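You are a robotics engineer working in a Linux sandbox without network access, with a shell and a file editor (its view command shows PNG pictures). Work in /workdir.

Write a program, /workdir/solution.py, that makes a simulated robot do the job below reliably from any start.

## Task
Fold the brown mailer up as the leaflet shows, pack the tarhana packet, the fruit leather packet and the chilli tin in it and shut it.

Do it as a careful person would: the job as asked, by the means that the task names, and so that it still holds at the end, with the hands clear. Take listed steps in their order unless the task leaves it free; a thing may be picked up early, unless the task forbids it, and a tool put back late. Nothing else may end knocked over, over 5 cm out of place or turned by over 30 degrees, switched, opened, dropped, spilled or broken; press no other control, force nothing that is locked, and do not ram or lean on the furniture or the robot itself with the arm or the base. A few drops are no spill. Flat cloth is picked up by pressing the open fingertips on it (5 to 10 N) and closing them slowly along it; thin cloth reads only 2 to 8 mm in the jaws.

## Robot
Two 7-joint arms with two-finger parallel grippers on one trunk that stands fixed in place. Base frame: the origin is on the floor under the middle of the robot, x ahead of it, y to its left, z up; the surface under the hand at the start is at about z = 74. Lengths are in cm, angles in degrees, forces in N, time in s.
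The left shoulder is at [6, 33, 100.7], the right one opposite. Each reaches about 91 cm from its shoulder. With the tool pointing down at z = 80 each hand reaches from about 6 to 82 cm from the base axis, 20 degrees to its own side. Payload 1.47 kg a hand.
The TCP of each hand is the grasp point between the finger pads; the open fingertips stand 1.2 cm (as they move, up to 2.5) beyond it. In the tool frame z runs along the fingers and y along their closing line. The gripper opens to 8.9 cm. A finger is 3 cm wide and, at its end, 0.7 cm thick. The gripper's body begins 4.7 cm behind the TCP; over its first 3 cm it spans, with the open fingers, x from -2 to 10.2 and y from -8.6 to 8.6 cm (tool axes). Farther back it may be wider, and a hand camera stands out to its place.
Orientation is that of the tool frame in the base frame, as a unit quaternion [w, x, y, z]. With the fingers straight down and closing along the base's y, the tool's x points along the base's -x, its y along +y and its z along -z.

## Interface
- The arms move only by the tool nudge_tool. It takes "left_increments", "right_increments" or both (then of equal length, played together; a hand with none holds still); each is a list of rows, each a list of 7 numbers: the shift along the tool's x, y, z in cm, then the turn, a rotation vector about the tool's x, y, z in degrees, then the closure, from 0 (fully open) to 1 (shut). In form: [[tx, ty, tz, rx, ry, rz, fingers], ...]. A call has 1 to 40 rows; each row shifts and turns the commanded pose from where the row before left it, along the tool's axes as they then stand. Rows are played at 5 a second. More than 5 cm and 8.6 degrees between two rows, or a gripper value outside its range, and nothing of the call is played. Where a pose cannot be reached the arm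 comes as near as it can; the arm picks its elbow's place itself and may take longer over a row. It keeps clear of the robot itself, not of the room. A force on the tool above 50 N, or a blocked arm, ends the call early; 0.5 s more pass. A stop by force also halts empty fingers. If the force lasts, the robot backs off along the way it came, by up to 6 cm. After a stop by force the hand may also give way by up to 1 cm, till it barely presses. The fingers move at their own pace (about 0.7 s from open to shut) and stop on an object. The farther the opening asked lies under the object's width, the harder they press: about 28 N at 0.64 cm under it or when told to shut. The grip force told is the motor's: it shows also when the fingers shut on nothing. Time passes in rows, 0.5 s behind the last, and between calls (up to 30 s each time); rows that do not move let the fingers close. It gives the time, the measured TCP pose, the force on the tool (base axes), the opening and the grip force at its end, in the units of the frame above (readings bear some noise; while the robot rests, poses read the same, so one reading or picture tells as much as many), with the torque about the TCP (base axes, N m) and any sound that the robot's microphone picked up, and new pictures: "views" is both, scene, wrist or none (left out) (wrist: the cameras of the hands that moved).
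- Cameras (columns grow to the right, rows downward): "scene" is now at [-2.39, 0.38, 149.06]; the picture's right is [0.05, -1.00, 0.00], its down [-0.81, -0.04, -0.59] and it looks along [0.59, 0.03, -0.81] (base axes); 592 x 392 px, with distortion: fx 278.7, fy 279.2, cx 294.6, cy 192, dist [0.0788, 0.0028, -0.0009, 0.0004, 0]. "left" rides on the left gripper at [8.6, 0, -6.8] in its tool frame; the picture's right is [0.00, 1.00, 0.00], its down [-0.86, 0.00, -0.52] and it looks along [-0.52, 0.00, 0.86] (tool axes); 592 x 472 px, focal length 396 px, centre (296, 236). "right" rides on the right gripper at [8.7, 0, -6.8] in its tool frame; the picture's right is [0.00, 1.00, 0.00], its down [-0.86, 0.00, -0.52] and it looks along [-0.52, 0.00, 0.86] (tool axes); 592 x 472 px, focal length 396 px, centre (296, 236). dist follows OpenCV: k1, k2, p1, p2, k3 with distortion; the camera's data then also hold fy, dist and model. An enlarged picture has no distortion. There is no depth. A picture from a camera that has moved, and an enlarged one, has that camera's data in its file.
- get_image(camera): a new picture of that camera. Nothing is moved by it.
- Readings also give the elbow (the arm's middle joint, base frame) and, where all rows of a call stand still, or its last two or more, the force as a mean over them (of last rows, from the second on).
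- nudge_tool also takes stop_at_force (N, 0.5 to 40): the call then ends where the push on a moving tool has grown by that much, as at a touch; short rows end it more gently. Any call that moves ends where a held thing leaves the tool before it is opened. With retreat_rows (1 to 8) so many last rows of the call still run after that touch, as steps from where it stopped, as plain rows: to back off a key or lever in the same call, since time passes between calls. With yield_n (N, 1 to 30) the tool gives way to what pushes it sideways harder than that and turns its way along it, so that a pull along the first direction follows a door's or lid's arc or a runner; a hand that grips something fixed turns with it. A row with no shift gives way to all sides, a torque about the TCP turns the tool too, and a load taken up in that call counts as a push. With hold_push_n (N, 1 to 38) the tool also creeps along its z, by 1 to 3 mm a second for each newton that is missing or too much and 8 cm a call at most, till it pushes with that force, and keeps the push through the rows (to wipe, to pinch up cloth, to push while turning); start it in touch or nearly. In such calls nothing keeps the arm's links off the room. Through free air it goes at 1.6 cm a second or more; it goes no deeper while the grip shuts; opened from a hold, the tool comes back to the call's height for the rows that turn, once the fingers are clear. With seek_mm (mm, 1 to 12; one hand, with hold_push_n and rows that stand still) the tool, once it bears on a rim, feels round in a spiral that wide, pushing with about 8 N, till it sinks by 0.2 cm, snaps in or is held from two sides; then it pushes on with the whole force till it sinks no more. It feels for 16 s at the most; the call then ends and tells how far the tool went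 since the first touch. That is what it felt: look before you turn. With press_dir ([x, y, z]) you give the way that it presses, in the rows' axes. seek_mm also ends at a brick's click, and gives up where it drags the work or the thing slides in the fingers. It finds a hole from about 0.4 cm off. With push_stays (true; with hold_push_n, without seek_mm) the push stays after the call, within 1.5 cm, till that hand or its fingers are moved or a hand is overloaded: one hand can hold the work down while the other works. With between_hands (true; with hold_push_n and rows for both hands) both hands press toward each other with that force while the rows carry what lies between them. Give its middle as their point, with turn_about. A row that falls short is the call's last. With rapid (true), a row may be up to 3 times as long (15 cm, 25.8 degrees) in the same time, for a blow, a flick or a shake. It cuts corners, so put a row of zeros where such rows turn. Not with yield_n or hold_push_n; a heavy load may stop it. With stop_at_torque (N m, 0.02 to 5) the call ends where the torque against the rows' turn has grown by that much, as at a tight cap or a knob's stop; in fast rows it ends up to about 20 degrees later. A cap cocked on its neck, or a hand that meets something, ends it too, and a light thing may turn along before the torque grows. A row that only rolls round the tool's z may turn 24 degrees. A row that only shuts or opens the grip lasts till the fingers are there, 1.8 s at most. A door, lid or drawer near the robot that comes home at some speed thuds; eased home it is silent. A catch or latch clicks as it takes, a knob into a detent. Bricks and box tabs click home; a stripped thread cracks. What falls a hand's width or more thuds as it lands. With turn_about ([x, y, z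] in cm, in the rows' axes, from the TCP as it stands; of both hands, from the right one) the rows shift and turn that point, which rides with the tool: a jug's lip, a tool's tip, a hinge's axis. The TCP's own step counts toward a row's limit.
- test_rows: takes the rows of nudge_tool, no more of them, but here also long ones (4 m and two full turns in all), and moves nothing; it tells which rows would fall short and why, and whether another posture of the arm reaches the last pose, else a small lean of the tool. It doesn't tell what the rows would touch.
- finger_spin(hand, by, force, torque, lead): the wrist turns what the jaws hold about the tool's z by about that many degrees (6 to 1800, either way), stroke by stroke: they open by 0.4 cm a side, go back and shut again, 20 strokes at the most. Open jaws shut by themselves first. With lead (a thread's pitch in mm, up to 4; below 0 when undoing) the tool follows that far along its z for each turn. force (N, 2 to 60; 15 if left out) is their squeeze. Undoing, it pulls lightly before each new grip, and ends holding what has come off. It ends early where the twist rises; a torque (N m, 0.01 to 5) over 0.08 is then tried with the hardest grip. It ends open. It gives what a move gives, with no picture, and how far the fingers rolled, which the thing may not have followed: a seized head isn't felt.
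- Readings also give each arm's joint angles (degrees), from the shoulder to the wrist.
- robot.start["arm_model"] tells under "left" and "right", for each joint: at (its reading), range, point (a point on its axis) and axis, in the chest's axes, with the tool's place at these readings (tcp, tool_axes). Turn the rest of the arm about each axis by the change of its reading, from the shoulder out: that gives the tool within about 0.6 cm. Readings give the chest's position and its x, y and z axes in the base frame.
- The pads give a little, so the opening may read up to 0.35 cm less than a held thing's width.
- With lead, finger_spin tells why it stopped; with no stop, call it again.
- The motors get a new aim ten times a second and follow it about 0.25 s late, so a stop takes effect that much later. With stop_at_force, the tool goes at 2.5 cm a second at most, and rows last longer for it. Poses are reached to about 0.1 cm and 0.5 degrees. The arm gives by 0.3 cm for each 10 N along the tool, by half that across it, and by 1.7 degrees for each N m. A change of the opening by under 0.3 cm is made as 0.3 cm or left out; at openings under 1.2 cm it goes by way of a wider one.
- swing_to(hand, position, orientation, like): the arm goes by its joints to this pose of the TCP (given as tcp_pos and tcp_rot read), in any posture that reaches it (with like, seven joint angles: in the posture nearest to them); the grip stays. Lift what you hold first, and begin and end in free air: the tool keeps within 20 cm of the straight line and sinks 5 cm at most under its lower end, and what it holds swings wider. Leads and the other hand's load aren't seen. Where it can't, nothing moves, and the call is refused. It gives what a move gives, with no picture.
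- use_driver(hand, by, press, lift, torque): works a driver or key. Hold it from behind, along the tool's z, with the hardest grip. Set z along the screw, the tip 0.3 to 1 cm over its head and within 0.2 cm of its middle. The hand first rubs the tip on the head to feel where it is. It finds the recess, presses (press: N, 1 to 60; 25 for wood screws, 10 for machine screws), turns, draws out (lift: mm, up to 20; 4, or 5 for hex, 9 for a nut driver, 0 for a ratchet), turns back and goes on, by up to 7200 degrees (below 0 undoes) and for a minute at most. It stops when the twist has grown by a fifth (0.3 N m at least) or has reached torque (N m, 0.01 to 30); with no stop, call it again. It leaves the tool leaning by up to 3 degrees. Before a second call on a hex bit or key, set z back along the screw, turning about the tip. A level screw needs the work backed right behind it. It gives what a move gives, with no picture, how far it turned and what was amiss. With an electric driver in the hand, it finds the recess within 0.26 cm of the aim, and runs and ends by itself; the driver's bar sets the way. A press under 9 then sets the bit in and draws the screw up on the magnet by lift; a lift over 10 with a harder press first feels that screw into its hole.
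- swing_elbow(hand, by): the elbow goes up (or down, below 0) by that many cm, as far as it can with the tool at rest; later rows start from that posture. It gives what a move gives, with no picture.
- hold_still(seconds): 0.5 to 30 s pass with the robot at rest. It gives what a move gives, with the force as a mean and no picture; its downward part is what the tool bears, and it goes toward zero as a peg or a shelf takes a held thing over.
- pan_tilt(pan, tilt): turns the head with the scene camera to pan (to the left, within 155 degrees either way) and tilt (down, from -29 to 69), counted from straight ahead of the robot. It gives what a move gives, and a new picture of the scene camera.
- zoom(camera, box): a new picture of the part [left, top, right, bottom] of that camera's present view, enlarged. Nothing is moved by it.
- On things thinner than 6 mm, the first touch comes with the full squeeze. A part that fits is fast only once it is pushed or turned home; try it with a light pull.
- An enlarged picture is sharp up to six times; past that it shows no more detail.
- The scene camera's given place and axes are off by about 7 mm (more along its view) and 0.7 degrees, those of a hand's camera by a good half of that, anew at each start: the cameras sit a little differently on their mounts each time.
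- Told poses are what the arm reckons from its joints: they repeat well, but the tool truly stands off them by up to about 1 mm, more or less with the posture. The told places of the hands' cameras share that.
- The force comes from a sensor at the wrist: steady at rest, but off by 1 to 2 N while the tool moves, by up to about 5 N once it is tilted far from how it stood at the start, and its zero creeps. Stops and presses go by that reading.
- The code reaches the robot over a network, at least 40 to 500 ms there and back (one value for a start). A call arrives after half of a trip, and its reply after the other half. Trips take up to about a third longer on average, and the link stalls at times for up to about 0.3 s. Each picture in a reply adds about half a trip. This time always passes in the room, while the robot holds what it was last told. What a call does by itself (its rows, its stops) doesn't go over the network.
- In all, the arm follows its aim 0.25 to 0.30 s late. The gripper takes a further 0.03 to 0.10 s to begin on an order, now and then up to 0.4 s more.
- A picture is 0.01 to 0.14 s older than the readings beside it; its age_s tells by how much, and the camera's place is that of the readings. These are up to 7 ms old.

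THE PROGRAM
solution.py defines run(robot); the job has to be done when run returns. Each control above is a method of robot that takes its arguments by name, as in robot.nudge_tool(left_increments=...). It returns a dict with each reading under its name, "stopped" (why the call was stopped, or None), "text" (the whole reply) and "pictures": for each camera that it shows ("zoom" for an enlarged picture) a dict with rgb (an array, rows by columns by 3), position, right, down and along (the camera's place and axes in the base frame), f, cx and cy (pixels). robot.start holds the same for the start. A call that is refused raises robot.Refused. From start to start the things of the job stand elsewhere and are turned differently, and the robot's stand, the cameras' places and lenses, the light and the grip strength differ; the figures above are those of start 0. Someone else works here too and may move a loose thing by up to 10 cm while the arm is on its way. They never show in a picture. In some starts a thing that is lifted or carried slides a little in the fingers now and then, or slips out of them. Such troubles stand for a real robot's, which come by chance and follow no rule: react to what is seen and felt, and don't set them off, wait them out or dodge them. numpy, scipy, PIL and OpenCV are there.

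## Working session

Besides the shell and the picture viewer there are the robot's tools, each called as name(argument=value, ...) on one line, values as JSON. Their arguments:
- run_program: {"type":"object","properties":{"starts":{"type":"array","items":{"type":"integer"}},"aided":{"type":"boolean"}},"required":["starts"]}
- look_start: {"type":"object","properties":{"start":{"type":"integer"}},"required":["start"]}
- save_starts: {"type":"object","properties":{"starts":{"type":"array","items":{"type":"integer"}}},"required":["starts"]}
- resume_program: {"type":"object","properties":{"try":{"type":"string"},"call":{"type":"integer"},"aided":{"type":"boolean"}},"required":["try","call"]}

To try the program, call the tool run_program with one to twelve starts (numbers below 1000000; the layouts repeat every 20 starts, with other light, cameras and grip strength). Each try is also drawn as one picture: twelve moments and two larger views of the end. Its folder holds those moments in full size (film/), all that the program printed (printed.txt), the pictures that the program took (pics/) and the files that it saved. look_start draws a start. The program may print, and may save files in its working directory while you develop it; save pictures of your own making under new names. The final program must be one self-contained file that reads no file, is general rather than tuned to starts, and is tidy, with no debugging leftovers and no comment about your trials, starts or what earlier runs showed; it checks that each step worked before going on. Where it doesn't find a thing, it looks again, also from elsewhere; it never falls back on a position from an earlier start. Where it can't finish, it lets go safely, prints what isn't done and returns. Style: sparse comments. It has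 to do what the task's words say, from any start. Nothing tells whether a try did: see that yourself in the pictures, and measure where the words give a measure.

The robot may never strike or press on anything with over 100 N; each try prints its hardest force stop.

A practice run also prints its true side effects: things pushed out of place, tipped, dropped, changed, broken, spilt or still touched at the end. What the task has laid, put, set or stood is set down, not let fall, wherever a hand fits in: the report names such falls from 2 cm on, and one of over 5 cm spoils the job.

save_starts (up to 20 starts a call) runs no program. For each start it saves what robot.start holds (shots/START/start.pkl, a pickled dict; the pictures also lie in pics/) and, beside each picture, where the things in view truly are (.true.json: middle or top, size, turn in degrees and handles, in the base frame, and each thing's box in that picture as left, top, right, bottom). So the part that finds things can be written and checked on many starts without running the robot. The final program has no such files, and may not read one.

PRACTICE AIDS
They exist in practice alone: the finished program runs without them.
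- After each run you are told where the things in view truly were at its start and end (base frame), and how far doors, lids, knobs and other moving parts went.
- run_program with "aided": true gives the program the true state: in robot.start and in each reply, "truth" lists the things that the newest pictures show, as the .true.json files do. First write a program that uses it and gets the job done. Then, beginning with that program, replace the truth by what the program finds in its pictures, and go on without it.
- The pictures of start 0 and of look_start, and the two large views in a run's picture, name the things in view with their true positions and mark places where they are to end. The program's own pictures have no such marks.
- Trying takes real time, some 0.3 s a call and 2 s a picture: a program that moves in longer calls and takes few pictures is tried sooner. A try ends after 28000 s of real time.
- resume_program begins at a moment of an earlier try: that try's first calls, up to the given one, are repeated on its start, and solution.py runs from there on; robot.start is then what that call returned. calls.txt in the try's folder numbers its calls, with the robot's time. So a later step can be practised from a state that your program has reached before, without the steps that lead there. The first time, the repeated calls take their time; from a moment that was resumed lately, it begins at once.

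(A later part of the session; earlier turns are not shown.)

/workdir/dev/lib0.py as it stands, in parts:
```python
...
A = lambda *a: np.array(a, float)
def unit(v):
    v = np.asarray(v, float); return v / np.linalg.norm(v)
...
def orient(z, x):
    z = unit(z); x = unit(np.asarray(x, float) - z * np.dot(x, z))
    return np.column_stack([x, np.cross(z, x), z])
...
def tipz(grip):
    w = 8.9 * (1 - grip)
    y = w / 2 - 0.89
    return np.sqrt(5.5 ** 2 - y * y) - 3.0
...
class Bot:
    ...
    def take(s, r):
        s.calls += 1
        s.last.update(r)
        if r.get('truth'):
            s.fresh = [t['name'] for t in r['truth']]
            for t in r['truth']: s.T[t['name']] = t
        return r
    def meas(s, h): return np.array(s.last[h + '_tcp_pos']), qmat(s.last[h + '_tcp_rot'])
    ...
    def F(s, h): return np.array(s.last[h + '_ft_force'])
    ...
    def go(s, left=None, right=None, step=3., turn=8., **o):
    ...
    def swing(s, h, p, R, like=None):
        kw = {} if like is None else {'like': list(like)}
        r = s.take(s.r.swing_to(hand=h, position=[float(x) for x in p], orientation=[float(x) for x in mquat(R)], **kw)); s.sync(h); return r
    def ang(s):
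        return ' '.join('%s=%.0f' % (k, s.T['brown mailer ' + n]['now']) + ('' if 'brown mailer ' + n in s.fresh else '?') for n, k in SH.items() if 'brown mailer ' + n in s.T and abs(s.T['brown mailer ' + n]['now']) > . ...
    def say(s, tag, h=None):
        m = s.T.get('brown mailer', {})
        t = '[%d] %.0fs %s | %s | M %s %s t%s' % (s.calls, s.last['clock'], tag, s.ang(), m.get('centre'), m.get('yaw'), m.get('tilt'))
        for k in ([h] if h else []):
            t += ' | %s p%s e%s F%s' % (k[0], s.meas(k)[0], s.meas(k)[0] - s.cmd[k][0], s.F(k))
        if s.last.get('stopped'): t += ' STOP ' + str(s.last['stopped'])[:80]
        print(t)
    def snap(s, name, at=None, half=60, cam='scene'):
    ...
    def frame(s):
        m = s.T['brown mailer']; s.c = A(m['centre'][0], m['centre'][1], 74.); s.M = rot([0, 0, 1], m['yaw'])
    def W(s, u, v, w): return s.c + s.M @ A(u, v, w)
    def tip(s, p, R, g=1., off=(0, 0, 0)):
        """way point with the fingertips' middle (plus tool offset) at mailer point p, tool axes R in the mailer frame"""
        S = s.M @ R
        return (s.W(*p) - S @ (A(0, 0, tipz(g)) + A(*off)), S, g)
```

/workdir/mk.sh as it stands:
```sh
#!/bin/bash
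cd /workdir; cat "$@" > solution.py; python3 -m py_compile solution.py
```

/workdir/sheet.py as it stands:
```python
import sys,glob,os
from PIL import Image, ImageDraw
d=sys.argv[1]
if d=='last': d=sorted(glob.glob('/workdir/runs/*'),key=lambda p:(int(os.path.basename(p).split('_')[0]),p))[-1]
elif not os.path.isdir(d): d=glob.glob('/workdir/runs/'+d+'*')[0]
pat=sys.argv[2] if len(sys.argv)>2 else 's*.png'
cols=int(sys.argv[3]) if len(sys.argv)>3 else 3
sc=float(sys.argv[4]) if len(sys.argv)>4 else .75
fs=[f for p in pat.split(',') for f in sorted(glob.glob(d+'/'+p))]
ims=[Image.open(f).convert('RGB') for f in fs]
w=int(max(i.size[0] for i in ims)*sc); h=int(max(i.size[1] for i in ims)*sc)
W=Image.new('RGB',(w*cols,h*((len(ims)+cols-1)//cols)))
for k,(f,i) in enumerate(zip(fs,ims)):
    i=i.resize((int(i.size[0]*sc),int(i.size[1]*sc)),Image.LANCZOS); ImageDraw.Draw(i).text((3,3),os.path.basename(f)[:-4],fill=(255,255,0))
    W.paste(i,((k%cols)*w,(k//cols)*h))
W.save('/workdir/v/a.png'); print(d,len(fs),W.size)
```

run_program(starts=[17], aided=true)

```text
start 17: the program ran to its end; ended at 50 s after 30 calls; force stops 0; side effects: pc box is still touched; picture: runs/004_start17/film.png
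truly, at the start (base frame, cm): brown mailer middle [48.2, -0.2, 74.1], turned -83.0 degrees; tarhana packet middle [72.9, 29.4, 75.4], turned 54.0 degrees; brown mailer inside top [48.6, -0.2, 74.3], turned -83.0 degrees; fruit leather packet middle [57.0, 27.2, 75.0], turned -46.0 degrees; chilli tin middle [43.9, -41.4, 75.5], turned -164.0 degrees; brown mailer right front ear middle [41.0, -12.9, 74.1], turned to -0.0 degrees (shut 90.0, open 0.0); brown mailer right inner wall middle [50.5, -18.3, 74.1], turned to 0.0 degrees (shut 90.0, open 0.0); brown mailer right wall top middle [50.1, -15.3, 74.1], turned to 0.0 degrees (shut 90.0, open 0.0); brown mailer right outer wall middle [49.7, -12.2, 74.1], turned to 0.0 degrees (shut 90.0, open 0.0); brown mailer left inner wall middle [45.9, 17.9, 74.1], turned to 0.0 degrees (shut 90.0, open 0.0); brown mailer left wall top middle [46.3, 14.9, 74.1], turned to 0.0 degrees (shut 90.0, open 0.0); brown mailer left outer wall middle [46.7, 11.8, 74.1], turned to 0.0 degrees (shut 90.0, open 0.0); brown mailer left front ear middle [38.0, 10.3, 74.1], turned to -0.0 degrees (shut 90.0, open 0.0); brown mailer front wall middle [39.4, -1.3, 74.1], turned to 0.0 degrees (shut 90.0, open 0.0); brown mailer left back ear middle [55.5, 12.5, 74.1], turned to 0.0 degrees (shut 90.0, open 0.0); brown mailer right back ear middle [58.4, -10.7, 74.1], turned to 0.0 degrees (shut 90.0, open 0.0)
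truly, at the end (base frame, cm): brown mailer middle [48.3, -0.1, 74.2], turned -83.0 degrees; brown mailer inside top [48.7, 0.0, 74.3], turned -83.0 degrees; chilli tin middle [43.9, -41.4, 75.5], turned -164.0 degrees; brown mailer left outer wall middle [46.8, 12.0, 74.2], turned to 0.0 degrees (shut 90.0, open 0.0); brown mailer right inner wall middle [50.6, -18.1, 74.2], turned to -0.0 degrees (shut 90.0, open 0.0); brown mailer right wall top middle [50.2, -15.1, 74.2], turned to 0.0 degrees (shut 90.0, open 0.0); brown mailer left wall top middle [46.5, 15.0, 74.2], turned to -0.0 degrees (shut 90.0, open 0.0); brown mailer front wall middle [39.5, -1.1, 74.2], turned to 0.0 degrees (shut 90.0, open 0.0); brown mailer back wall middle [57.2, 1.0, 74.1], turned to -0.0 degrees (shut 90.0, open 0.0); brown mailer right outer wall middle [49.8, -12.1, 74.2], turned to 0.0 degrees (shut 90.0, open 0.0); brown mailer left front ear middle [38.2, 10.5, 74.2], turned to 0.0 degrees (shut 90.0, open 0.0); brown mailer left back ear middle [55.6, 12.7, 74.2], turned to 0.0 degrees (shut 90.0, open 0.0); brown mailer left inner wall middle [46.1, 18.0, 74.2], turned to -0.0 degrees (shut 90.0, open 0.0); brown mailer right front ear middle [41.0, -12.8, 74.2], turned to 0.0 degrees (shut 90.0, open 0.0); brown mailer right back ear middle [58.5, -10.6, 74.2], turned to 0.0 degrees (shut 90.0, open 0.0); brown mailer left lid wing middle [64.7, 12.3, 74.2], turned to 0.0 degrees (shut 90.0, open 0.0)
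truly, parts that move: brown mailer right front ear turns from 90 (shut) to 0 (open) degrees: -0 at the start, -0 to -0 on the way, 0 at the end; brown mailer right inner wall turns from 90 (shut) to 0 (open) degrees: 0 at the start, 0 to 0 on the way, -0 at the end; brown mailer right wall top turns from 90 (shut) to 0 (open) degrees: 0 at the start, 0 to 0 on the way, 0 at the end; brown mailer right outer wall turns from 90 (shut) to 0 (open) degrees: 0 at the start, 0 to 0 on the way, 0 at the end; brown mailer left inner wall turns from 90 (shut) to 0 (open) degrees: 0 at the start, 0 to 0 on the way, -0 at the end; brown mailer left wall top turns from 90 (shut) to 0 (open) degrees: 0 at the start, 0 to 0 on the way, -0 at the end; brown mailer left outer wall turns from 90 (shut) to 0 (open) degrees: 0 at the start, 0 to 0 on the way, 0 at the end; brown mailer left front ear turns from 90 (shut) to 0 (open) degrees: -0 at the start, -0 to -0 on the way, 0 at the end
[2] 6s r |  | M [48.2, -0.2, 74.1] -83.0 t0 | r p[49.98 -1.96 85.98] e[-0.02  0.04 -0.02] F[-0.2  0.6  0.6]
[3] 9s l |  | M [48.2, -0.2, 74.1] -83.0 t0 | l p[ 50.09  -0.2  106.71] e[ 0.09 -0.04 -0.02] F[ 0.  -0.1 -0.4]
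[7] 14s r |  | M [48.2, -0.2, 74.1] -83.0 t0 | r p[49.94 -1.99 85.91] e[-0.06  0.01 -0.09] F[ 0.1 -0.4  0.4]
[10] 22s r |  | M [48.2, -0.2, 74.1] -83.0 t0 | r p[ 50.05 -25.04  96.  ] e[ 0.05 -0.04  0.  ] F[ 0.6 -0.1  0.2]
[11] 25s l |  | M [48.2, -0.2, 74.1] -83.0 t0 | l p[47.52  5.57 78.41] e[0.01 0.11 0.08] F[-0.1  0.1  0.7]
[12] 26s l |  | M [48.3, -0.3, 74.2] -83.0 t0 | l p[47.52  5.54 76.74] e[0. 0. 0.] F[-0.3  0.8  0.9] STOP stopped in row 5 (left hand): the force on the tool changed by as much as was as
[13] 28s l |  | M [48.3, -0.3, 74.1] -83.0 t0 | l p[47.59  5.46 76.69] e[ 0.07 -0.08  0.3 ] F[-0.6  1.7  5.5]
[15] 31s table |  | M [48.3, -0.3, 74.1] -83.0 t0 | r p[ 50.99 -22.96  76.45] e[0. 0. 0.] F[0.1 0.1 0.5] STOP stopped in row 5 (right hand): the force on the tool changed by as much as was a
[17] 35s edge |  | M [48.3, -0.1, 74.2] -83.0 t0 | r p[ 50.84 -21.65  76.44] e[0. 0. 0.] F[ 0.4 -0.3 -0.4] STOP stopped in row 10 (right hand): the force on the tool changed by as much as was 
[21.61  0.01  2.44]
[19] 36s a0 |  | M [48.3, -0.1, 74.2] -83.0 t0 | r p[ 50.83 -21.62  76.43] e[ 0.   -0.02 -0.05] F[ 0.2 -0.3 -0.3]
[20] 37s a1 |  | M [48.3, -0.1, 74.2] -83.0 t0 | r p[ 50.8  -21.61  76.63] e[-0.03 -0.03 -0.05] F[ 0.1 -0.1 -0.1]
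[21] 38s a2 |  | M [48.3, -0.1, 74.2] -83.0 t0 | r p[ 50.81 -21.51  76.83] e[-0.01  0.04 -0.05] F[ 0.3 -0.1 -0.2]
[23] 40s a4 |  | M [48.3, -0.1, 74.2] -83.0 t0 | r p[ 50.82 -21.53  77.27] e[ 0.01 -0.04 -0.01] F[ 0.2 -0.4  0.1]
[24] 42s a7 |  | M [48.3, -0.1, 74.2] -83.0 t0 | r p[ 50.71 -21.4   77.85] e[-0.09 -0.02 -0.03] F[ 0.3 -0.2  0. ]
[25] 44s a10 |  | M [48.3, -0.1, 74.2] -83.0 t0 | r p[ 50.72 -21.24  78.45] e[-0.06 -0.01 -0.03] F[ 0.7  0.4 -0.1]
[27] 45s a15 |  | M [48.3, -0.1, 74.2] -83.0 t0 | r p[ 50.69 -20.89  79.5 ] e[-0.05  0.02  0.04] F[ 0.5 -0.4 -0.3]
[28] 47s a20 |  | M [48.3, -0.1, 74.2] -83.0 t0 | r p[ 50.67 -20.47  80.44] e[-0.02  0.04  0.01] F[ 0.3 -0.4 -0.2]
[30] 50s a30 |  | M [48.3, -0.1, 74.2] -83.0 t0 | r p[ 50.58 -19.49  82.27] e[ 0.01 -0.02  0.02] F[ 0.3 -0.3 -0.1]
```

```bash
cd /workdir; python3 sheet.py last 's0[1-4]*.png' 2 1.2
```

```text
/workdir/runs/004_start17 4 (1420, 1132)
```

View /workdir/v/a.png

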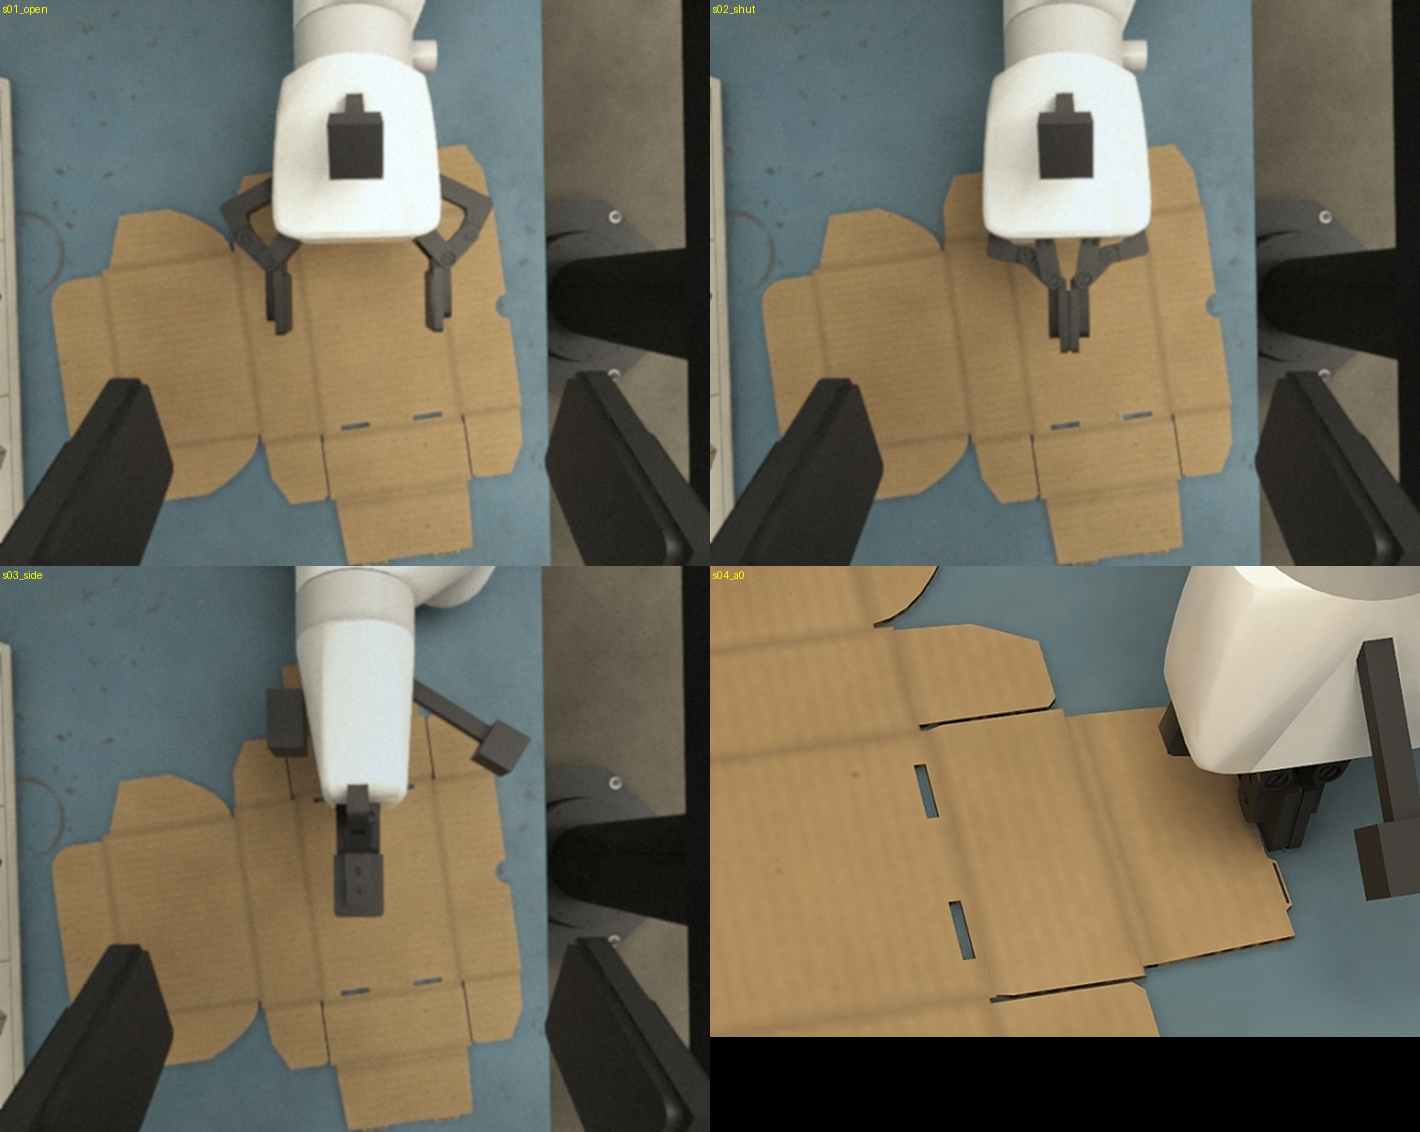

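```bash
cd /workdir; cat > rect.py <<'EOF'
import pickle,numpy as np,cv2
K=pickle.load(open('runs/004_start17/keep.pkl','rb'))
outs=[]
for n,c,(p,R),o in K:
    s=24; xs=np.arange(-11,11,1/s) if n!='side' else np.arange(-7,13,1/s); zs=np.arange(-20,4,1/s)
    X,Z=np.meshgrid(xs,zs)
    ax=R[:,1] if n!='side' else R[:,0]
    P=p+X[...,None]*ax+Z[...,None]*R[:,2]
    d=P-c['position']; z=d@c['along']
    im=cv2.remap(c['rgb'],(c['cx']+c['f']*(d@c['right'])/z).astype('f4'),(c['cy']+c['f']*(d@c['down'])/z).astype('f4'),cv2.INTER_CUBIC)
    im=(255*(im/255.)**.6).astype('u1')
    for i,x in enumerate(xs):
        if abs(x/2-round(x/2))<1e-3: im[:,i]=(0,255,0) if abs(x)>.1 else (255,0,0); cv2.putText(im,str(round(x)),(i+2,12),0,.4,(255,0,0))
    for i,x in enumerate(zs):
        if abs(x/2-round(x/2))<1e-3: im[i]=(0,255,0) if abs(x)>.1 else (255,0,0); cv2.putText(im,str(round(x)),(2,i-2),0,.4,(255,0,0))
    outs.append(im)
cv2.imwrite('v/a.png',np.hstack(outs)[...,::-1])
EOF
python3 rect.py
```

```text
(no output)
```

View /workdir/v/a.png

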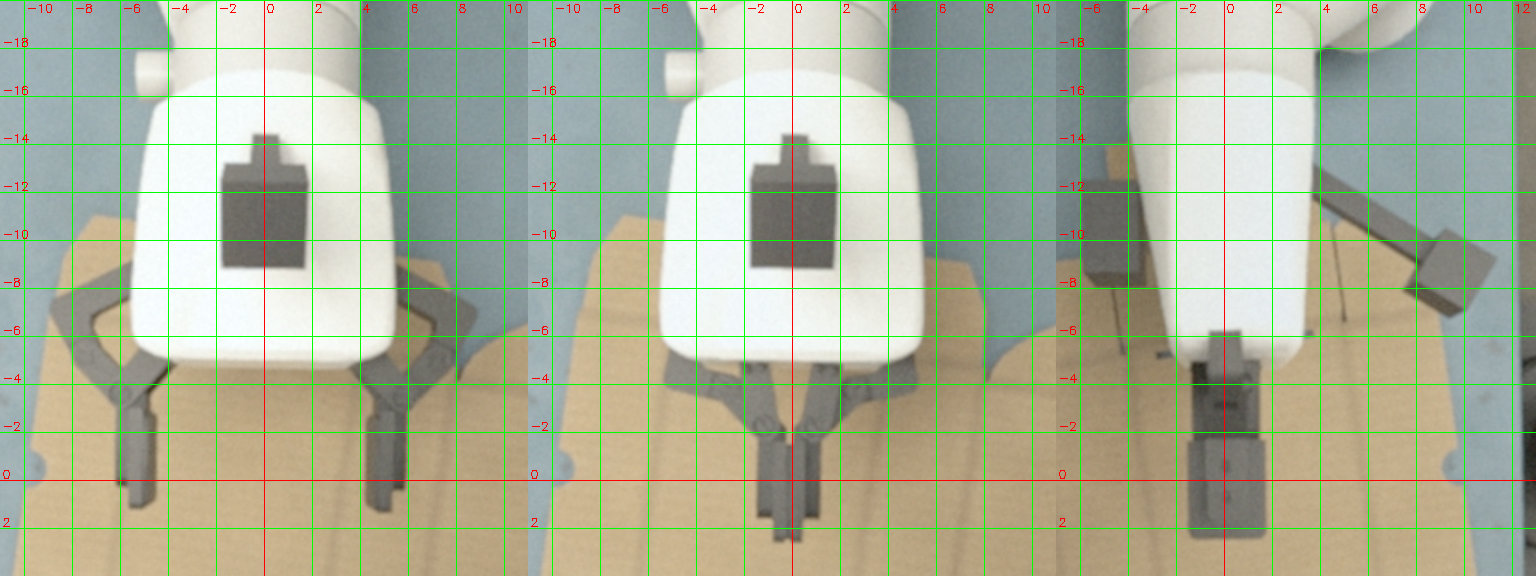

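```bash
cd /workdir; cat > dev/e3.py <<'EOF'
def run(robot):
    b = Bot(robot); b.frame()
    def still(h,n=3): b.go(**{h:[(None,None)]*n})
    def look(tag,h='right',pic=False):
        b.snap(tag,at=b.W(0,-2,3),half=60) if pic else b.take(robot.get_image(camera='scene'))
        b.say(tag,h)
    Rs = orient([0,0,-1],[0,-1,0])
    b.go(right=[b.tip((5,-13.5,3),Rs)],left=[(None,None,1)])
    b.go(right=[b.tip((5,-13.5,-.5),Rs)],step=.3,stop_at_force=3); b.go(right=[(b.cmd['right'][0]-A(0,0,.15),None)]); still('right'); b.say('table','right')
    b.go(right=[b.tip((5,-13.5,2),Rs),b.tip((5,0,2),Rs)])
    b.go(right=[b.tip((5,0,-.5),Rs)],step=.3,stop_at_force=3); b.go(right=[(b.cmd['right'][0]-A(0,0,.15),None)]); still('right'); b.say('card','right')
    b.go(right=[b.tip((5,0,2),Rs),b.tip((6,-14,2),Rs)])
    Rh = orient([.4,0,-1],[0,-1,0])
    b.go(left=[b.tip((-6,3,2),Rh)])
    b.go(left=[b.tip((-6,3,-.5),Rh)],step=.5,stop_at_force=4)
    b.go(left=[(b.cmd['left'][0]-A(0,0,.6),None),(None,None),(None,None)]); b.say('l','left')
    b.go(right=[b.tip((6,-14,.06),Rs)],step=1)
    b.go(right=[b.tip((6,-11,.06),Rs)],step=.1,stop_at_force=3); b.say('edge','right')
    p=b.M.T@(b.cmd['right'][0]-b.c); print(p)
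    v=p[1]
    for dv,z in [(.1,.06),(.15,.15),(.2,.3),(.25,.5),(.3,.8),(.45,1.3)]:
        b.go(right=[b.tip((6,v+dv,z),Rs),(None,None),(None,None)],step=.1); look('z%.1f'%z)
    look('lifted',pic=True)
    b.go(right=[b.tip((6,v+1.3,1.0),Rs),(None,None),(None,None)],step=.3); look('under',pic=True)
    for a in (45,70,90,120,150):
        t=np.radians(a)
        if a<=90: w=2.5; q=(6,-6.15-w/np.tan(t)-1.55-.15/np.sin(t),w)
        else: w=5.0*np.sin(t)+.2; q=(6,-6.15-5.0*np.cos(t)-1.55,w)
        b.go(right=[b.tip(q,Rs),(None,None),(None,None),(None,None)],step=.5); look('hold%d'%a,pic=True)
        print('   torque',b.last['right_torque'])
        b.go(right=[b.tip((6,-10,q[2]+1.5*(a>90)),Rs),b.tip((6,-14,2),Rs)]); look('free')
        b.take(robot.hold_still(seconds=10)); look('10s')
        if a==90: b.take(robot.hold_still(seconds=30)); look('40s')
        b.go(right=[b.tip((6,-13,1.),Rs),b.tip((6,-11.5,1.),Rs)],step=1)
        if a>=90: b.go(right=[b.tip((6,-8,4.),Rs)],step=1)
EOF
./mk.sh dev/lib0.py dev/e3.py
```

```text
(no output)
```

run_program(starts=[17], aided=true)

```text
start 17: the program ran to its end; ended at 157 s after 69 calls; force stops 0; side effects: pc box is still touched; picture: runs/005_start17/film.png
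truly, at the start (base frame, cm): brown mailer middle [48.2, -0.2, 74.1], turned -83.0 degrees; tarhana packet middle [72.9, 29.4, 75.4], turned 54.0 degrees; brown mailer inside top [48.6, -0.2, 74.3], turned -83.0 degrees; fruit leather packet middle [57.0, 27.2, 75.0], turned -46.0 degrees; chilli tin middle [43.9, -41.4, 75.5], turned -164.0 degrees; brown mailer right front ear middle [41.0, -12.9, 74.1], turned to -0.0 degrees (shut 90.0, open 0.0); brown mailer right inner wall middle [50.5, -18.3, 74.1], turned to 0.0 degrees (shut 90.0, open 0.0); brown mailer right wall top middle [50.1, -15.3, 74.1], turned to 0.0 degrees (shut 90.0, open 0.0); brown mailer right outer wall middle [49.7, -12.2, 74.1], turned to 0.0 degrees (shut 90.0, open 0.0); brown mailer left inner wall middle [45.9, 17.9, 74.1], turned to 0.0 degrees (shut 90.0, open 0.0); brown mailer left wall top middle [46.3, 14.9, 74.1], turned to 0.0 degrees (shut 90.0, open 0.0); brown mailer left outer wall middle [46.7, 11.8, 74.1], turned to 0.0 degrees (shut 90.0, open 0.0); brown mailer left front ear middle [38.0, 10.3, 74.1], turned to -0.0 degrees (shut 90.0, open 0.0); brown mailer front wall middle [39.4, -1.3, 74.1], turned to 0.0 degrees (shut 90.0, open 0.0); brown mailer left back ear middle [55.5, 12.5, 74.1], turned to 0.0 degrees (shut 90.0, open 0.0); brown mailer right back ear middle [58.4, -10.7, 74.1], turned to 0.0 degrees (shut 90.0, open 0.0)
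truly, at the end (base frame, cm): brown mailer middle [48.3, -0.2, 74.1], turned -83.0 degrees; tarhana packet middle [72.9, 29.4, 75.4], turned 54.0 degrees; brown mailer inside top [48.7, -0.2, 74.3], turned -83.0 degrees; fruit leather packet middle [57.0, 27.2, 75.0], turned -46.0 degrees; chilli tin middle [43.9, -41.4, 75.5], turned -164.0 degrees; brown mailer left outer wall middle [46.8, 11.8, 74.2], turned to 0.0 degrees (shut 90.0, open 0.0); brown mailer left back ear middle [55.6, 12.5, 74.1], turned to 0.0 degrees (shut 90.0, open 0.0); brown mailer right front ear middle [41.0, -13.0, 74.2], turned to -0.0 degrees (shut 90.0, open 0.0); brown mailer front wall middle [39.5, -1.3, 74.2], turned to 0.0 degrees (shut 90.0, open 0.0); brown mailer left wall top middle [46.4, 14.8, 74.2], turned to -0.0 degrees (shut 90.0, open 0.0); brown mailer back wall middle [57.1, 0.9, 74.1], turned to -0.0 degrees (shut 90.0, open 0.0); brown mailer left inner wall middle [46.0, 17.8, 74.2], turned to -0.0 degrees (shut 90.0, open 0.0); brown mailer right outer wall middle [49.8, -12.2, 74.1], turned to -0.0 degrees (shut 90.0, open 0.0); brown mailer left front ear middle [38.1, 10.3, 74.2], turned to -0.0 degrees (shut 90.0, open 0.0); brown mailer right wall top middle [50.2, -15.3, 74.1], turned to 0.0 degrees (shut 90.0, open 0.0); brown mailer left lid wing middle [64.7, 12.1, 74.2], turned to 0.0 degrees (shut 90.0, open 0.0)
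truly, parts that move: brown mailer right front ear turns from 90 (shut) to 0 (open) degrees: -0 at the start, -0 to -0 on the way, -0 at the end; brown mailer right inner wall turns from 90 (shut) to 0 (open) degrees: 0 at the start, 0 to 0 on the way, 0 at the end; brown mailer right wall top turns from 90 (shut) to 0 (open) degrees: 0 at the start, 0 to 0 on the way, 0 at the end; brown mailer right outer wall turns from 90 (shut) to 0 (open) degrees: 0 at the start, 0 to 0 on the way, -0 at the end; brown mailer left inner wall turns from 90 (shut) to 0 (open) degrees: 0 at the start, 0 to 0 on the way, -0 at the end; brown mailer left wall top turns from 90 (shut) to 0 (open) degrees: 0 at the start, 0 to 0 on the way, -0 at the end; brown mailer left outer wall turns from 90 (shut) to 0 (open) degrees: 0 at the start, 0 to 0 on the way, 0 at the end; brown mailer left front ear turns from 90 (shut) to 0 (open) degrees: -0 at the start, -0 to -0 on the way, -0 at the end
-0.2, 74.1] -83.0 t0 | r p[35.23 -7.83 76.83] e[ 0.01  0.01 -0.1 ] F[ 0.3 -0.2 -0.1]
[24] 33s z0.8 |  | M [48.3, -0.2, 74.1] -83.0 t0 | r p[35.34 -7.82 77.19] e[ 0.07  0.01 -0.04] F[ 0.3  0.  -0.2]
[26] 35s z1.3 |  | M [48.3, -0.2, 74.1] -83.0 t0 | r p[35.44 -7.85 77.6 ] e[ 0.02 -0.04 -0.13] F[ 0.3 -0.1 -0.4]
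[27] 35s lifted |  | M [48.3, -0.2, 74.1] -83.0 t0 | r p[35.44 -7.85 77.6 ] e[ 0.02 -0.04 -0.13] F[ 0.3 -0.1 -0.4]
[29] 38s under |  | M [48.3, -0.2, 74.1] -83.0 t0 | r p[36.3  -7.67 77.29] e[ 0.04  0.04 -0.14] F[ 0.4 -0.4  0. ]
[31] 40s hold45 |  | M [48.3, -0.2, 74.1] -83.0 t0 | r p[38.57 -7.41 78.82] e[-0.03  0.01 -0.11] F[ 0.  -0.4  0. ]
   torque [0.05, 0.0, 0.0]
[33] 42s free |  | M [48.3, -0.2, 74.1] -83.0 t0 | r p[35.   -7.83 78.32] e[-0.04  0.03 -0.11] F[-0.1 -0.1 -0.1]
[35] 52s 10s |  | M [48.3, -0.2, 74.1] -83.0 t0 | r p[35.02 -7.83 78.32] e[-0.02  0.03 -0.11] F[ 0.1 -0.2 -0.1]
[38] 56s hold70 |  | M [48.3, -0.2, 74.1] -83.0 t0 | r p[40.25 -7.27 78.78] e[ 0.02 -0.05 -0.15] F[-0.3 -0.3  0.2]
   torque [0.04, -0.03, 0.0]
[40] 58s free |  | M [48.3, -0.2, 74.1] -83.0 t0 | r p[35.03 -7.8  78.3 ] e[-0.01  0.06 -0.13] F[ 0.3 -0.3  0. ]
[42] 68s 10s |  | M [48.3, -0.2, 74.1] -83.0 t0 | r p[35.06 -7.82 78.3 ] e[ 0.02  0.04 -0.13] F[ 0.5 -0.6 -0.1]
[45] 73s hold90 |  | M [48.3, -0.2, 74.1] -83.0 t0 | r p[41.21 -7.11 78.79] e[ 0.07  0.   -0.14] F[ 0.2 -0.5 -0.3]
   torque [0.07, 0.03, 0.0]
[47] 74s free |  | M [48.3, -0.2, 74.1] -83.0 t0 | r p[35.03 -7.79 78.36] e[-0.01  0.07 -0.07] F[ 0.4 -0.3  0.1]
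[49] 85s 10s |  | M [48.3, -0.2, 74.1] -83.0 t0 | r p[35.06 -7.81 78.36] e[ 0.02  0.05 -0.07] F[ 0.4 -0.4  0.1]
[51] 116s 40s |  | M [48.3, -0.2, 74.1] -83.0 t0 | r p[35.06 -7.81 78.36] e[ 0.02  0.05 -0.07] F[ 0.3 -0.5  0.1]
[55] 121s hold120 |  | M [48.3, -0.2, 74.1] -83.0 t0 | r p[43.81 -6.74 80.82] e[ 0.04  0.05 -0.14] F[ 0.2 -0.5 -0.2]
   torque [0.07, 0.03, 0.0]
[57] 123s free |  | M [48.3, -0.2, 74.1] -83.0 t0 | r p[35.12 -7.84 78.33] e[ 0.08  0.02 -0.1 ] F[ 0.  -0.9  0.1]
[59] 134s 10s |  | M [48.3, -0.2, 74.1] -83.0 t0 | r p[35.11 -7.84 78.33] e[ 0.07  0.02 -0.1 ] F[ 0.  -0.8  0.2]
[63] 141s hold150 |  | M [48.3, -0.2, 74.1] -83.0 t0 | r p[45.64 -6.55 79.01] e[ 0.05  0.02 -0.12] F[ 0.  -0.3  0.4]
   torque [0.04, 0.0, 0.0]
[65] 143s free |  | M [48.3, -0.2, 74.1] -83.0 t0 | r p[35.06 -7.84 78.31] e[ 0.02  0.02 -0.12] F[ 0.4 -0.8  0.3]
[67] 154s 10s |  | M [48.3, -0.2, 74.1] -83.0 t0 | r p[35.11 -7.84 78.33] e[ 0.07  0.02 -0.1 ] F[ 0.3 -0.8  0.4]
```

```bash
cd /workdir; head -11 runs/005_start17/printed.txt | cut -c1-170; python3 sheet.py last 's0[1-2]*.png' 2 1
```

```text
[4] 8s table |  | M [48.2, -0.2, 74.1] -83.0 t0 | r p[35.4  -6.87 76.45] e[0.   0.   0.15] F[-0.7 -0.3  3.1]
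[8] 14s card |  | M [48.2, -0.2, 74.1] -83.0 t0 | r p[48.84 -5.04 76.75] e[0.02 0.01 0.14] F[0.1 0.2 2.8]
[12] 23s l |  | M [48.3, -0.2, 74.1] -83.0 t0 | l p[50.46  7.1  76.6 ] e[-0.01  0.01  0.49] F[-2.7  2.2  9.9]
[14] 25s edge |  | M [48.3, -0.2, 74.1] -83.0 t0 | r p[34.98 -7.94 76.46] e[0. 0. 0.] F[ 0.  -0.1  0.5] STOP stopped in row 3 (right hand): the force on the tool changed 
[  6.07 -14.06   2.46]
[16] 26s z0.1 |  | M [48.3, -0.2, 74.1] -83.0 t0 | r p[35.05 -7.88 76.44] e[-0.02 -0.02 -0.05] F[-1.5 -1.7  3.4]
[18] 28s z0.1 |  | M [48.3, -0.2, 74.1] -83.0 t0 | r p[35.15 -7.87 76.42] e[ 0.03 -0.02 -0.16] F[ 0.3 -0.2  0.1]
[20] 29s z0.3 |  | M [48.3, -0.2, 74.1] -83.0 t0 | r p[35.23 -7.8  76.65] e[ 0.06  0.04 -0.08] F[ 0.2 -0.1 -0.2]
[22] 31s z0.5 |  | M [48.3, -0.2, 74.1] -83.0 t0 | r p[35.23 -7.83 76.83] e[ 0.01  0.01 -0.1 ] F[ 0.3 -0.2 -0.1]
[24] 33s z0.8 |  | M [48.3, -0.2, 74.1] -83.0 t0 | r p[35.34 -7.82 77.19] e[ 0.07  0.01 -0.04] F[ 0.3  0.  -0.2]
[26] 35s z1.3 |  | M [48.3, -0.2, 74.1] -83.0 t0 | r p[35.44 -7.85 77.6 ] e[ 0.02 -0.04 -0.13] F[ 0.3 -0.1 -0.4]
/workdir/runs/005_start17 2 (1184, 393)
```

View /workdir/v/a.png

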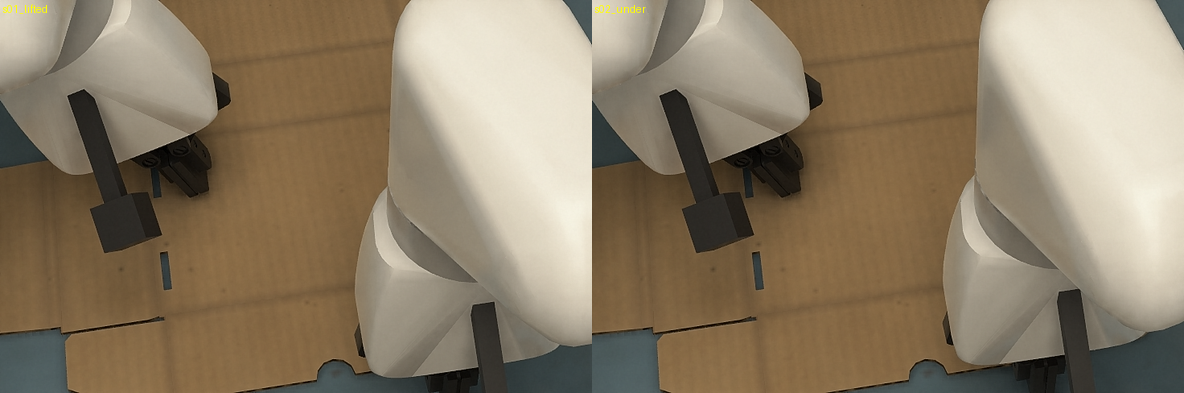

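```bash
cd /workdir; cat >> dev/lib0.py <<'EOF'
    def still(s, h, n=3): return s.go(**{h: [(None, None)] * n})
    def loc(s, h):
        p, R = s.meas(h); return s.M.T @ (p + R[:, 2] * tipz(s.grip[h]) - s.c)
    def fine(s, h, w, tol=.03, n=4, **o):
        s.go(**{h: [w]}, **o)
        for i in range(n):
            e = w[0] - s.meas(h)[0]
            if np.abs(e).max() < tol: break
            s.go(**{h: [(s.cmd[h][0] + e, None)]})
    def rel(s, h, d, n=0, **o):
        return s.go(**{h: [(s.cmd[h][0] + s.M @ A(*d), None)] + [(None, None)] * n}, **o)
EOF
cat > dev/e3.py <<'EOF'
def run(robot):
    b = Bot(robot); b.frame()
    def look(tag,h='right',pic=False):
        b.snap(tag,at=b.W(0,-2,3),half=60) if pic else b.take(robot.get_image(camera='scene'))
        print(tag,b.calls,b.ang(),b.loc(h),b.M.T@b.F(h),b.last['right_torque'],b.T['brown mailer']['centre'])
    Rs = orient([0,0,-1],[0,-1,0])
    Rh = orient([.4,0,-1],[0,-1,0])
    b.go(right=[b.tip((6,-14,2),Rs)],left=[b.tip((-6,3,2),Rh)])
    b.go(left=[b.tip((-6,3,-.5),Rh)],step=.5,stop_at_force=4)
    b.rel('left',(0,0,-.7),2); b.say('l','left')
    b.fine('right',b.tip((6,-13.6,.4),Rs),step=1)
    b.fine('right',b.tip((6,-13.6,.1),Rs),step=1); look('start')
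    b.rel('right',(0,1.5,0),step=.1,stop_at_force=3); look('edge')
    for dv,z in [(.08,0),(.05,.1),(.05,.15),(.05,.2),(.1,.3),(.15,.5)]:
        b.rel('right',(0,dv,z),2,step=.1); look('z')
    look('lifted',pic=True)
    b.rel('right',(0,.8,0),2,step=.3); look('under',pic=True)
    if b.T['brown mailer front wall']['now']<5: return
    for a in (45,70,90,120,150):
        t=np.radians(a)
        if a<=90: w=2.5; q=(6,-6.15-w/np.tan(t)-1.55-.15/np.sin(t),w)
        else: w=5.0*np.sin(t)+.2; q=(6,-6.15-5.0*np.cos(t)-1.55,w)
        b.go(right=[b.tip(q,Rs),(None,None),(None,None),(None,None)],step=.5); look('hold%d'%a,pic=True)
        b.go(right=[b.tip((6,-10,q[2]+1.5*(a>90)),Rs),b.tip((6,-14,2),Rs)]); look('free')
        b.take(robot.hold_still(seconds=10)); look('10s')
        if a==90: b.take(robot.hold_still(seconds=30)); look('40s')
        b.go(right=[b.tip((6,-13.5,.5),Rs),b.tip((6,-11.5,.5),Rs)],step=1)
        if a>=90: b.go(right=[b.tip((6,-8,4.),Rs)],step=1)
EOF
./mk.sh dev/lib0.py dev/e3.py
```

```text
(no output)
```

run_program(starts=[17], aided=true)

```text
start 17: the program ran to its end; ended at 29 s after 31 calls; force stops 0; side effects: pc box is still touched; picture: runs/006_start17/film.png
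truly, at the start (base frame, cm): brown mailer middle [48.2, -0.2, 74.1], turned -83.0 degrees; tarhana packet middle [72.9, 29.4, 75.4], turned 54.0 degrees; brown mailer inside top [48.6, -0.2, 74.3], turned -83.0 degrees; fruit leather packet middle [57.0, 27.2, 75.0], turned -46.0 degrees; chilli tin middle [43.9, -41.4, 75.5], turned -164.0 degrees; brown mailer right front ear middle [41.0, -12.9, 74.1], turned to -0.0 degrees (shut 90.0, open 0.0); brown mailer right inner wall middle [50.5, -18.3, 74.1], turned to 0.0 degrees (shut 90.0, open 0.0); brown mailer right wall top middle [50.1, -15.3, 74.1], turned to 0.0 degrees (shut 90.0, open 0.0); brown mailer right outer wall middle [49.7, -12.2, 74.1], turned to 0.0 degrees (shut 90.0, open 0.0); brown mailer left inner wall middle [45.9, 17.9, 74.1], turned to 0.0 degrees (shut 90.0, open 0.0); brown mailer left wall top middle [46.3, 14.9, 74.1], turned to 0.0 degrees (shut 90.0, open 0.0); brown mailer left outer wall middle [46.7, 11.8, 74.1], turned to 0.0 degrees (shut 90.0, open 0.0); brown mailer left front ear middle [38.0, 10.3, 74.1], turned to -0.0 degrees (shut 90.0, open 0.0); brown mailer front wall middle [39.4, -1.3, 74.1], turned to 0.0 degrees (shut 90.0, open 0.0); brown mailer left back ear middle [55.5, 12.5, 74.1], turned to 0.0 degrees (shut 90.0, open 0.0); brown mailer right back ear middle [58.4, -10.7, 74.1], turned to 0.0 degrees (shut 90.0, open 0.0)
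truly, at the end (base frame, cm): brown mailer middle [48.5, -0.3, 74.1], turned -82.0 degrees; tarhana packet middle [72.9, 29.4, 75.4], turned 54.0 degrees; brown mailer inside top [48.9, -0.2, 74.3], turned -82.0 degrees; fruit leather packet middle [57.0, 27.2, 75.0], turned -46.0 degrees; chilli tin middle [43.9, -41.4, 75.5], turned -164.0 degrees; brown mailer left outer wall middle [46.8, 11.7, 74.2], turned to 0.0 degrees (shut 90.0, open 0.0); brown mailer front wall middle [39.7, -1.5, 74.2], turned to 0.1 degrees (shut 90.0, open 0.0); brown mailer right front ear middle [41.5, -13.1, 74.2], turned to 0.0 degrees (shut 90.0, open 0.0); brown mailer left back ear middle [55.5, 12.6, 74.2], turned to 0.0 degrees (shut 90.0, open 0.0); brown mailer left wall top middle [46.3, 14.8, 74.2], turned to -0.0 degrees (shut 90.0, open 0.0); brown mailer back wall middle [57.3, 1.0, 74.1], turned to -0.0 degrees (shut 90.0, open 0.0); brown mailer left inner wall middle [45.9, 17.8, 74.2], turned to -0.0 degrees (shut 90.0, open 0.0); brown mailer left front ear middle [38.1, 10.1, 74.2], turned to 0.0 degrees (shut 90.0, open 0.0); brown mailer right outer wall middle [50.2, -12.3, 74.2], turned to 0.0 degrees (shut 90.0, open 0.0); brown mailer left lid wing middle [64.7, 12.4, 74.2], turned to 0.0 degrees (shut 90.0, open 0.0); brown mailer right wall top middle [50.6, -15.3, 74.2], turned to -0.0 degrees (shut 90.0, open 0.0)
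truly, parts that move: brown mailer right front ear turns from 90 (shut) to 0 (open) degrees: -0 at the start, -0 to -0 on the way, 0 at the end; brown mailer right inner wall turns from 90 (shut) to 0 (open) degrees: 0 at the start, 0 to 0 on the way, 0 at the end; brown mailer right wall top turns from 90 (shut) to 0 (open) degrees: 0 at the start, 0 to 0 on the way, -0 at the end; brown mailer right outer wall turns from 90 (shut) to 0 (open) degrees: 0 at the start, 0 to 0 on the way, 0 at the end; brown mailer left inner wall turns from 90 (shut) to 0 (open) degrees: 0 at the start, 0 to 0 on the way, -0 at the end; brown mailer left wall top turns from 90 (shut) to 0 (open) degrees: 0 at the start, 0 to 0 on the way, -0 at the end; brown mailer left outer wall turns from 90 (shut) to 0 (open) degrees: 0 at the start, 0 to 0 on the way, 0 at the end; brown mailer left front ear turns from 90 (shut) to 0 (open) degrees: -0 at the start, -0 to -0 on the way, 0 at the end
[3] 6s l |  | M [48.3, -0.2, 74.1] -83.0 t0 | l p[50.41  7.   76.59] e[ 0.01 -0.01  0.58] F[-2.8  2.6 11.8]
start 14  [  6.05 -13.57   0.17] [0.32 0.16 0.1 ] [0.04, 0.04, 0.0] [48.3, -0.2, 74.1]
edge 16  [  6.04 -12.89   0.06] [-0.16  0.32  0.1 ] [-0.03, 0.04, 0.01] [48.4, -0.3, 74.1]
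z 18  [  6.08 -12.85   0.04] [ 0.08 -1.02 -0.2 ] [-0.04, 0.04, 0.01] [48.4, -0.3, 74.1]
z 20  [  6.02 -12.77   0.26] [-0.2   0.02 -0.2 ] [-0.02, 0.02, 0.0] [48.5, -0.3, 74.1]
z 22  [  6.07 -12.74   0.31] [ 0.08 -1.02 -0.5 ] [0.0, 0.03, 0.01] [48.5, -0.3, 74.1]
z 24  [  6.05 -12.64   0.56] [-0.35  0.45 -0.2 ] [-0.06, 0.06, 0.0] [48.5, -0.3, 74.1]
z 26  [  6.   -12.54   0.78] [-0.31 -0.06  0.1 ] [-0.06, -0.02, 0.0] [48.5, -0.3, 74.1]
z 28  [  6.06 -12.33   1.3 ] [0.02 0.2  0.  ] [-0.01, 0.03, 0.0] [48.5, -0.3, 74.1]
lifted 29  [  6.06 -12.33   1.3 ] [0.02 0.2  0.  ] [-0.01, 0.03, 0.0] [48.5, -0.3, 74.1]
under 31  [  6.05 -11.53   1.31] [ 0.16  0.48 -0.1 ] [0.0, 0.07, 0.0] [48.5, -0.3, 74.1]
```

```bash
cd /workdir; cat >> dev/lib0.py <<'EOF'
    def fk(s, h, q, frames=False):
        m = s.r.start['arm_model'][h]; R = np.eye(3); t = np.zeros(3); pts = []; axs = []
        for qi, q0, p, a in zip(q, m['at'], m['point'], m['axis']):
            p = np.array(p); a = unit(a); pts.append(R @ p + t); axs.append(R @ a)
            S = cv2.Rodrigues(a * np.radians(qi - q0))[0]; t = R @ (p - S @ p) + t; R = R @ S
        c = np.array(s.r.start['chest position'])
        return R @ np.array(m['tcp']) + t + c, R @ np.array(m['tool_axes']).T, np.array(pts) + c, np.array(axs)
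    def ik(s, h, p, R, j3=0., j7=None):
        m = s.r.start['arm_model'][h]; lo, hi = np.array(m['range']).T; best = None
        for a7 in ((-120, 0, 120) if j7 is None else (j7,)):
            for a5 in (0, 60, -60):
                q = A(30, 10, j3, 115, a5, 60, a7)
                for it in range(60):
                    t, S, P, X = s.fk(h, q)
                    e = np.r_[(p - t) / 20, Rot.from_matrix(R @ S.T).as_rotvec()]
                    J = np.vstack([np.cross(X, t - P).T / 20, X.T]); J[:, 2] = 0
                    d = J.T @ np.linalg.solve(J @ J.T + 1e-3 * np.eye(6), e)
                    q = np.clip(q + np.degrees(d) * min(1, .5 / (np.abs(d).max() + 1e-9)), lo + 2, hi - 2)
                    if np.abs(e).max() < 1e-3: break
                c = 1e4 * np.abs(e).max() + (abs(q[6]) / 175) ** 4 * 3 + (abs(q[4]) / 120) ** 2 + (q[5] < 0)
                if best is None or c < best[0]: best = (c, q, np.abs(e).max())
        return best[1] if best[2] < 2e-3 else None
    def to(s, h, w, j3=0., j7=None):
        if len(w) > 2 and w[2] is not None and abs(w[2] - s.grip[h]) > .01: s.go(**{h: [(None, None, w[2])]})
        q = s.ik(h, w[0], w[1], j3, j7)
        s.swing(h, w[0], w[1], q)
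        print('to', h, q, s.last[h + '_joint angles'])
EOF
cat > dev/e3.py <<'EOF'
def run(robot):
    b = Bot(robot); b.frame()
    def look(tag,h='right',pic=False):
        b.snap(tag,at=b.W(0,-2,3),half=60) if pic else b.take(robot.get_image(camera='scene'))
        print(tag,b.calls,b.ang(),b.loc(h),b.M.T@b.F(h),b.last['right_torque'],b.T['brown mailer']['centre'])
    Rs = orient([0,0,-1],[0,-1,0])
    Rh = orient([0,-.2,-1],[0,1,0])
    b.to('left',b.tip((-8,4,14),Rh,0))
    b.go(left=[b.tip((-1,4,2),Rh,0)])
    b.go(left=[b.tip((-1,4,-.5),Rh,0)],step=.5,stop_at_force=4)
    b.rel('left',(0,0,-.7),2); b.say('l','left')
    b.go(right=[b.tip((14,-14,15),Rs),b.tip((4,-14,2),Rs)])
    b.fine('right',b.tip((4,-13.6,.4),Rs),step=1)
    b.fine('right',b.tip((4,-13.6,.1),Rs),step=1); look('start')
    b.rel('right',(0,1.5,0),step=.1,stop_at_force=3); look('edge')
    p=b.cmd['right'][0]
    b.go(right=[(p+b.M@A(0,dv,z),None) for dv,z in [(.15,0),(.25,.15),(.32,.4),(.45,.9),(.65,1.4)]],step=.3); look('lifted',pic=True)
    b.rel('right',(0,.8,0),2,step=.3); look('under',pic=True)
    if b.T['brown mailer front wall']['now']<5: return
    for a in (45,70,90,120,150):
        t=np.radians(a)
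        if a<=90: w=2.5; q=(4,-6.15-w/np.tan(t)-1.55-.15/np.sin(t),w)
        else: w=5.0*np.sin(t)+.2; q=(4,-6.15-5.0*np.cos(t)-1.55,w)
        b.go(right=[b.tip(q,Rs),(None,None),(None,None),(None,None)],step=.5); look('hold%d'%a,pic=True)
        b.go(right=[b.tip((4,-10,q[2]+1.5*(a>90)),Rs),b.tip((4,-14,2),Rs)]); look('free')
        b.take(robot.hold_still(seconds=10)); look('10s')
        if a==90: b.take(robot.hold_still(seconds=30)); look('40s')
        b.go(right=[b.tip((4,-13.5,.5),Rs),b.tip((4,-11.5,.5),Rs)],step=1)
        if a>=90: b.go(right=[b.tip((4,-8,4.),Rs)],step=1)
EOF
./mk.sh dev/lib0.py dev/e3.py
```

```text
(no output)
```

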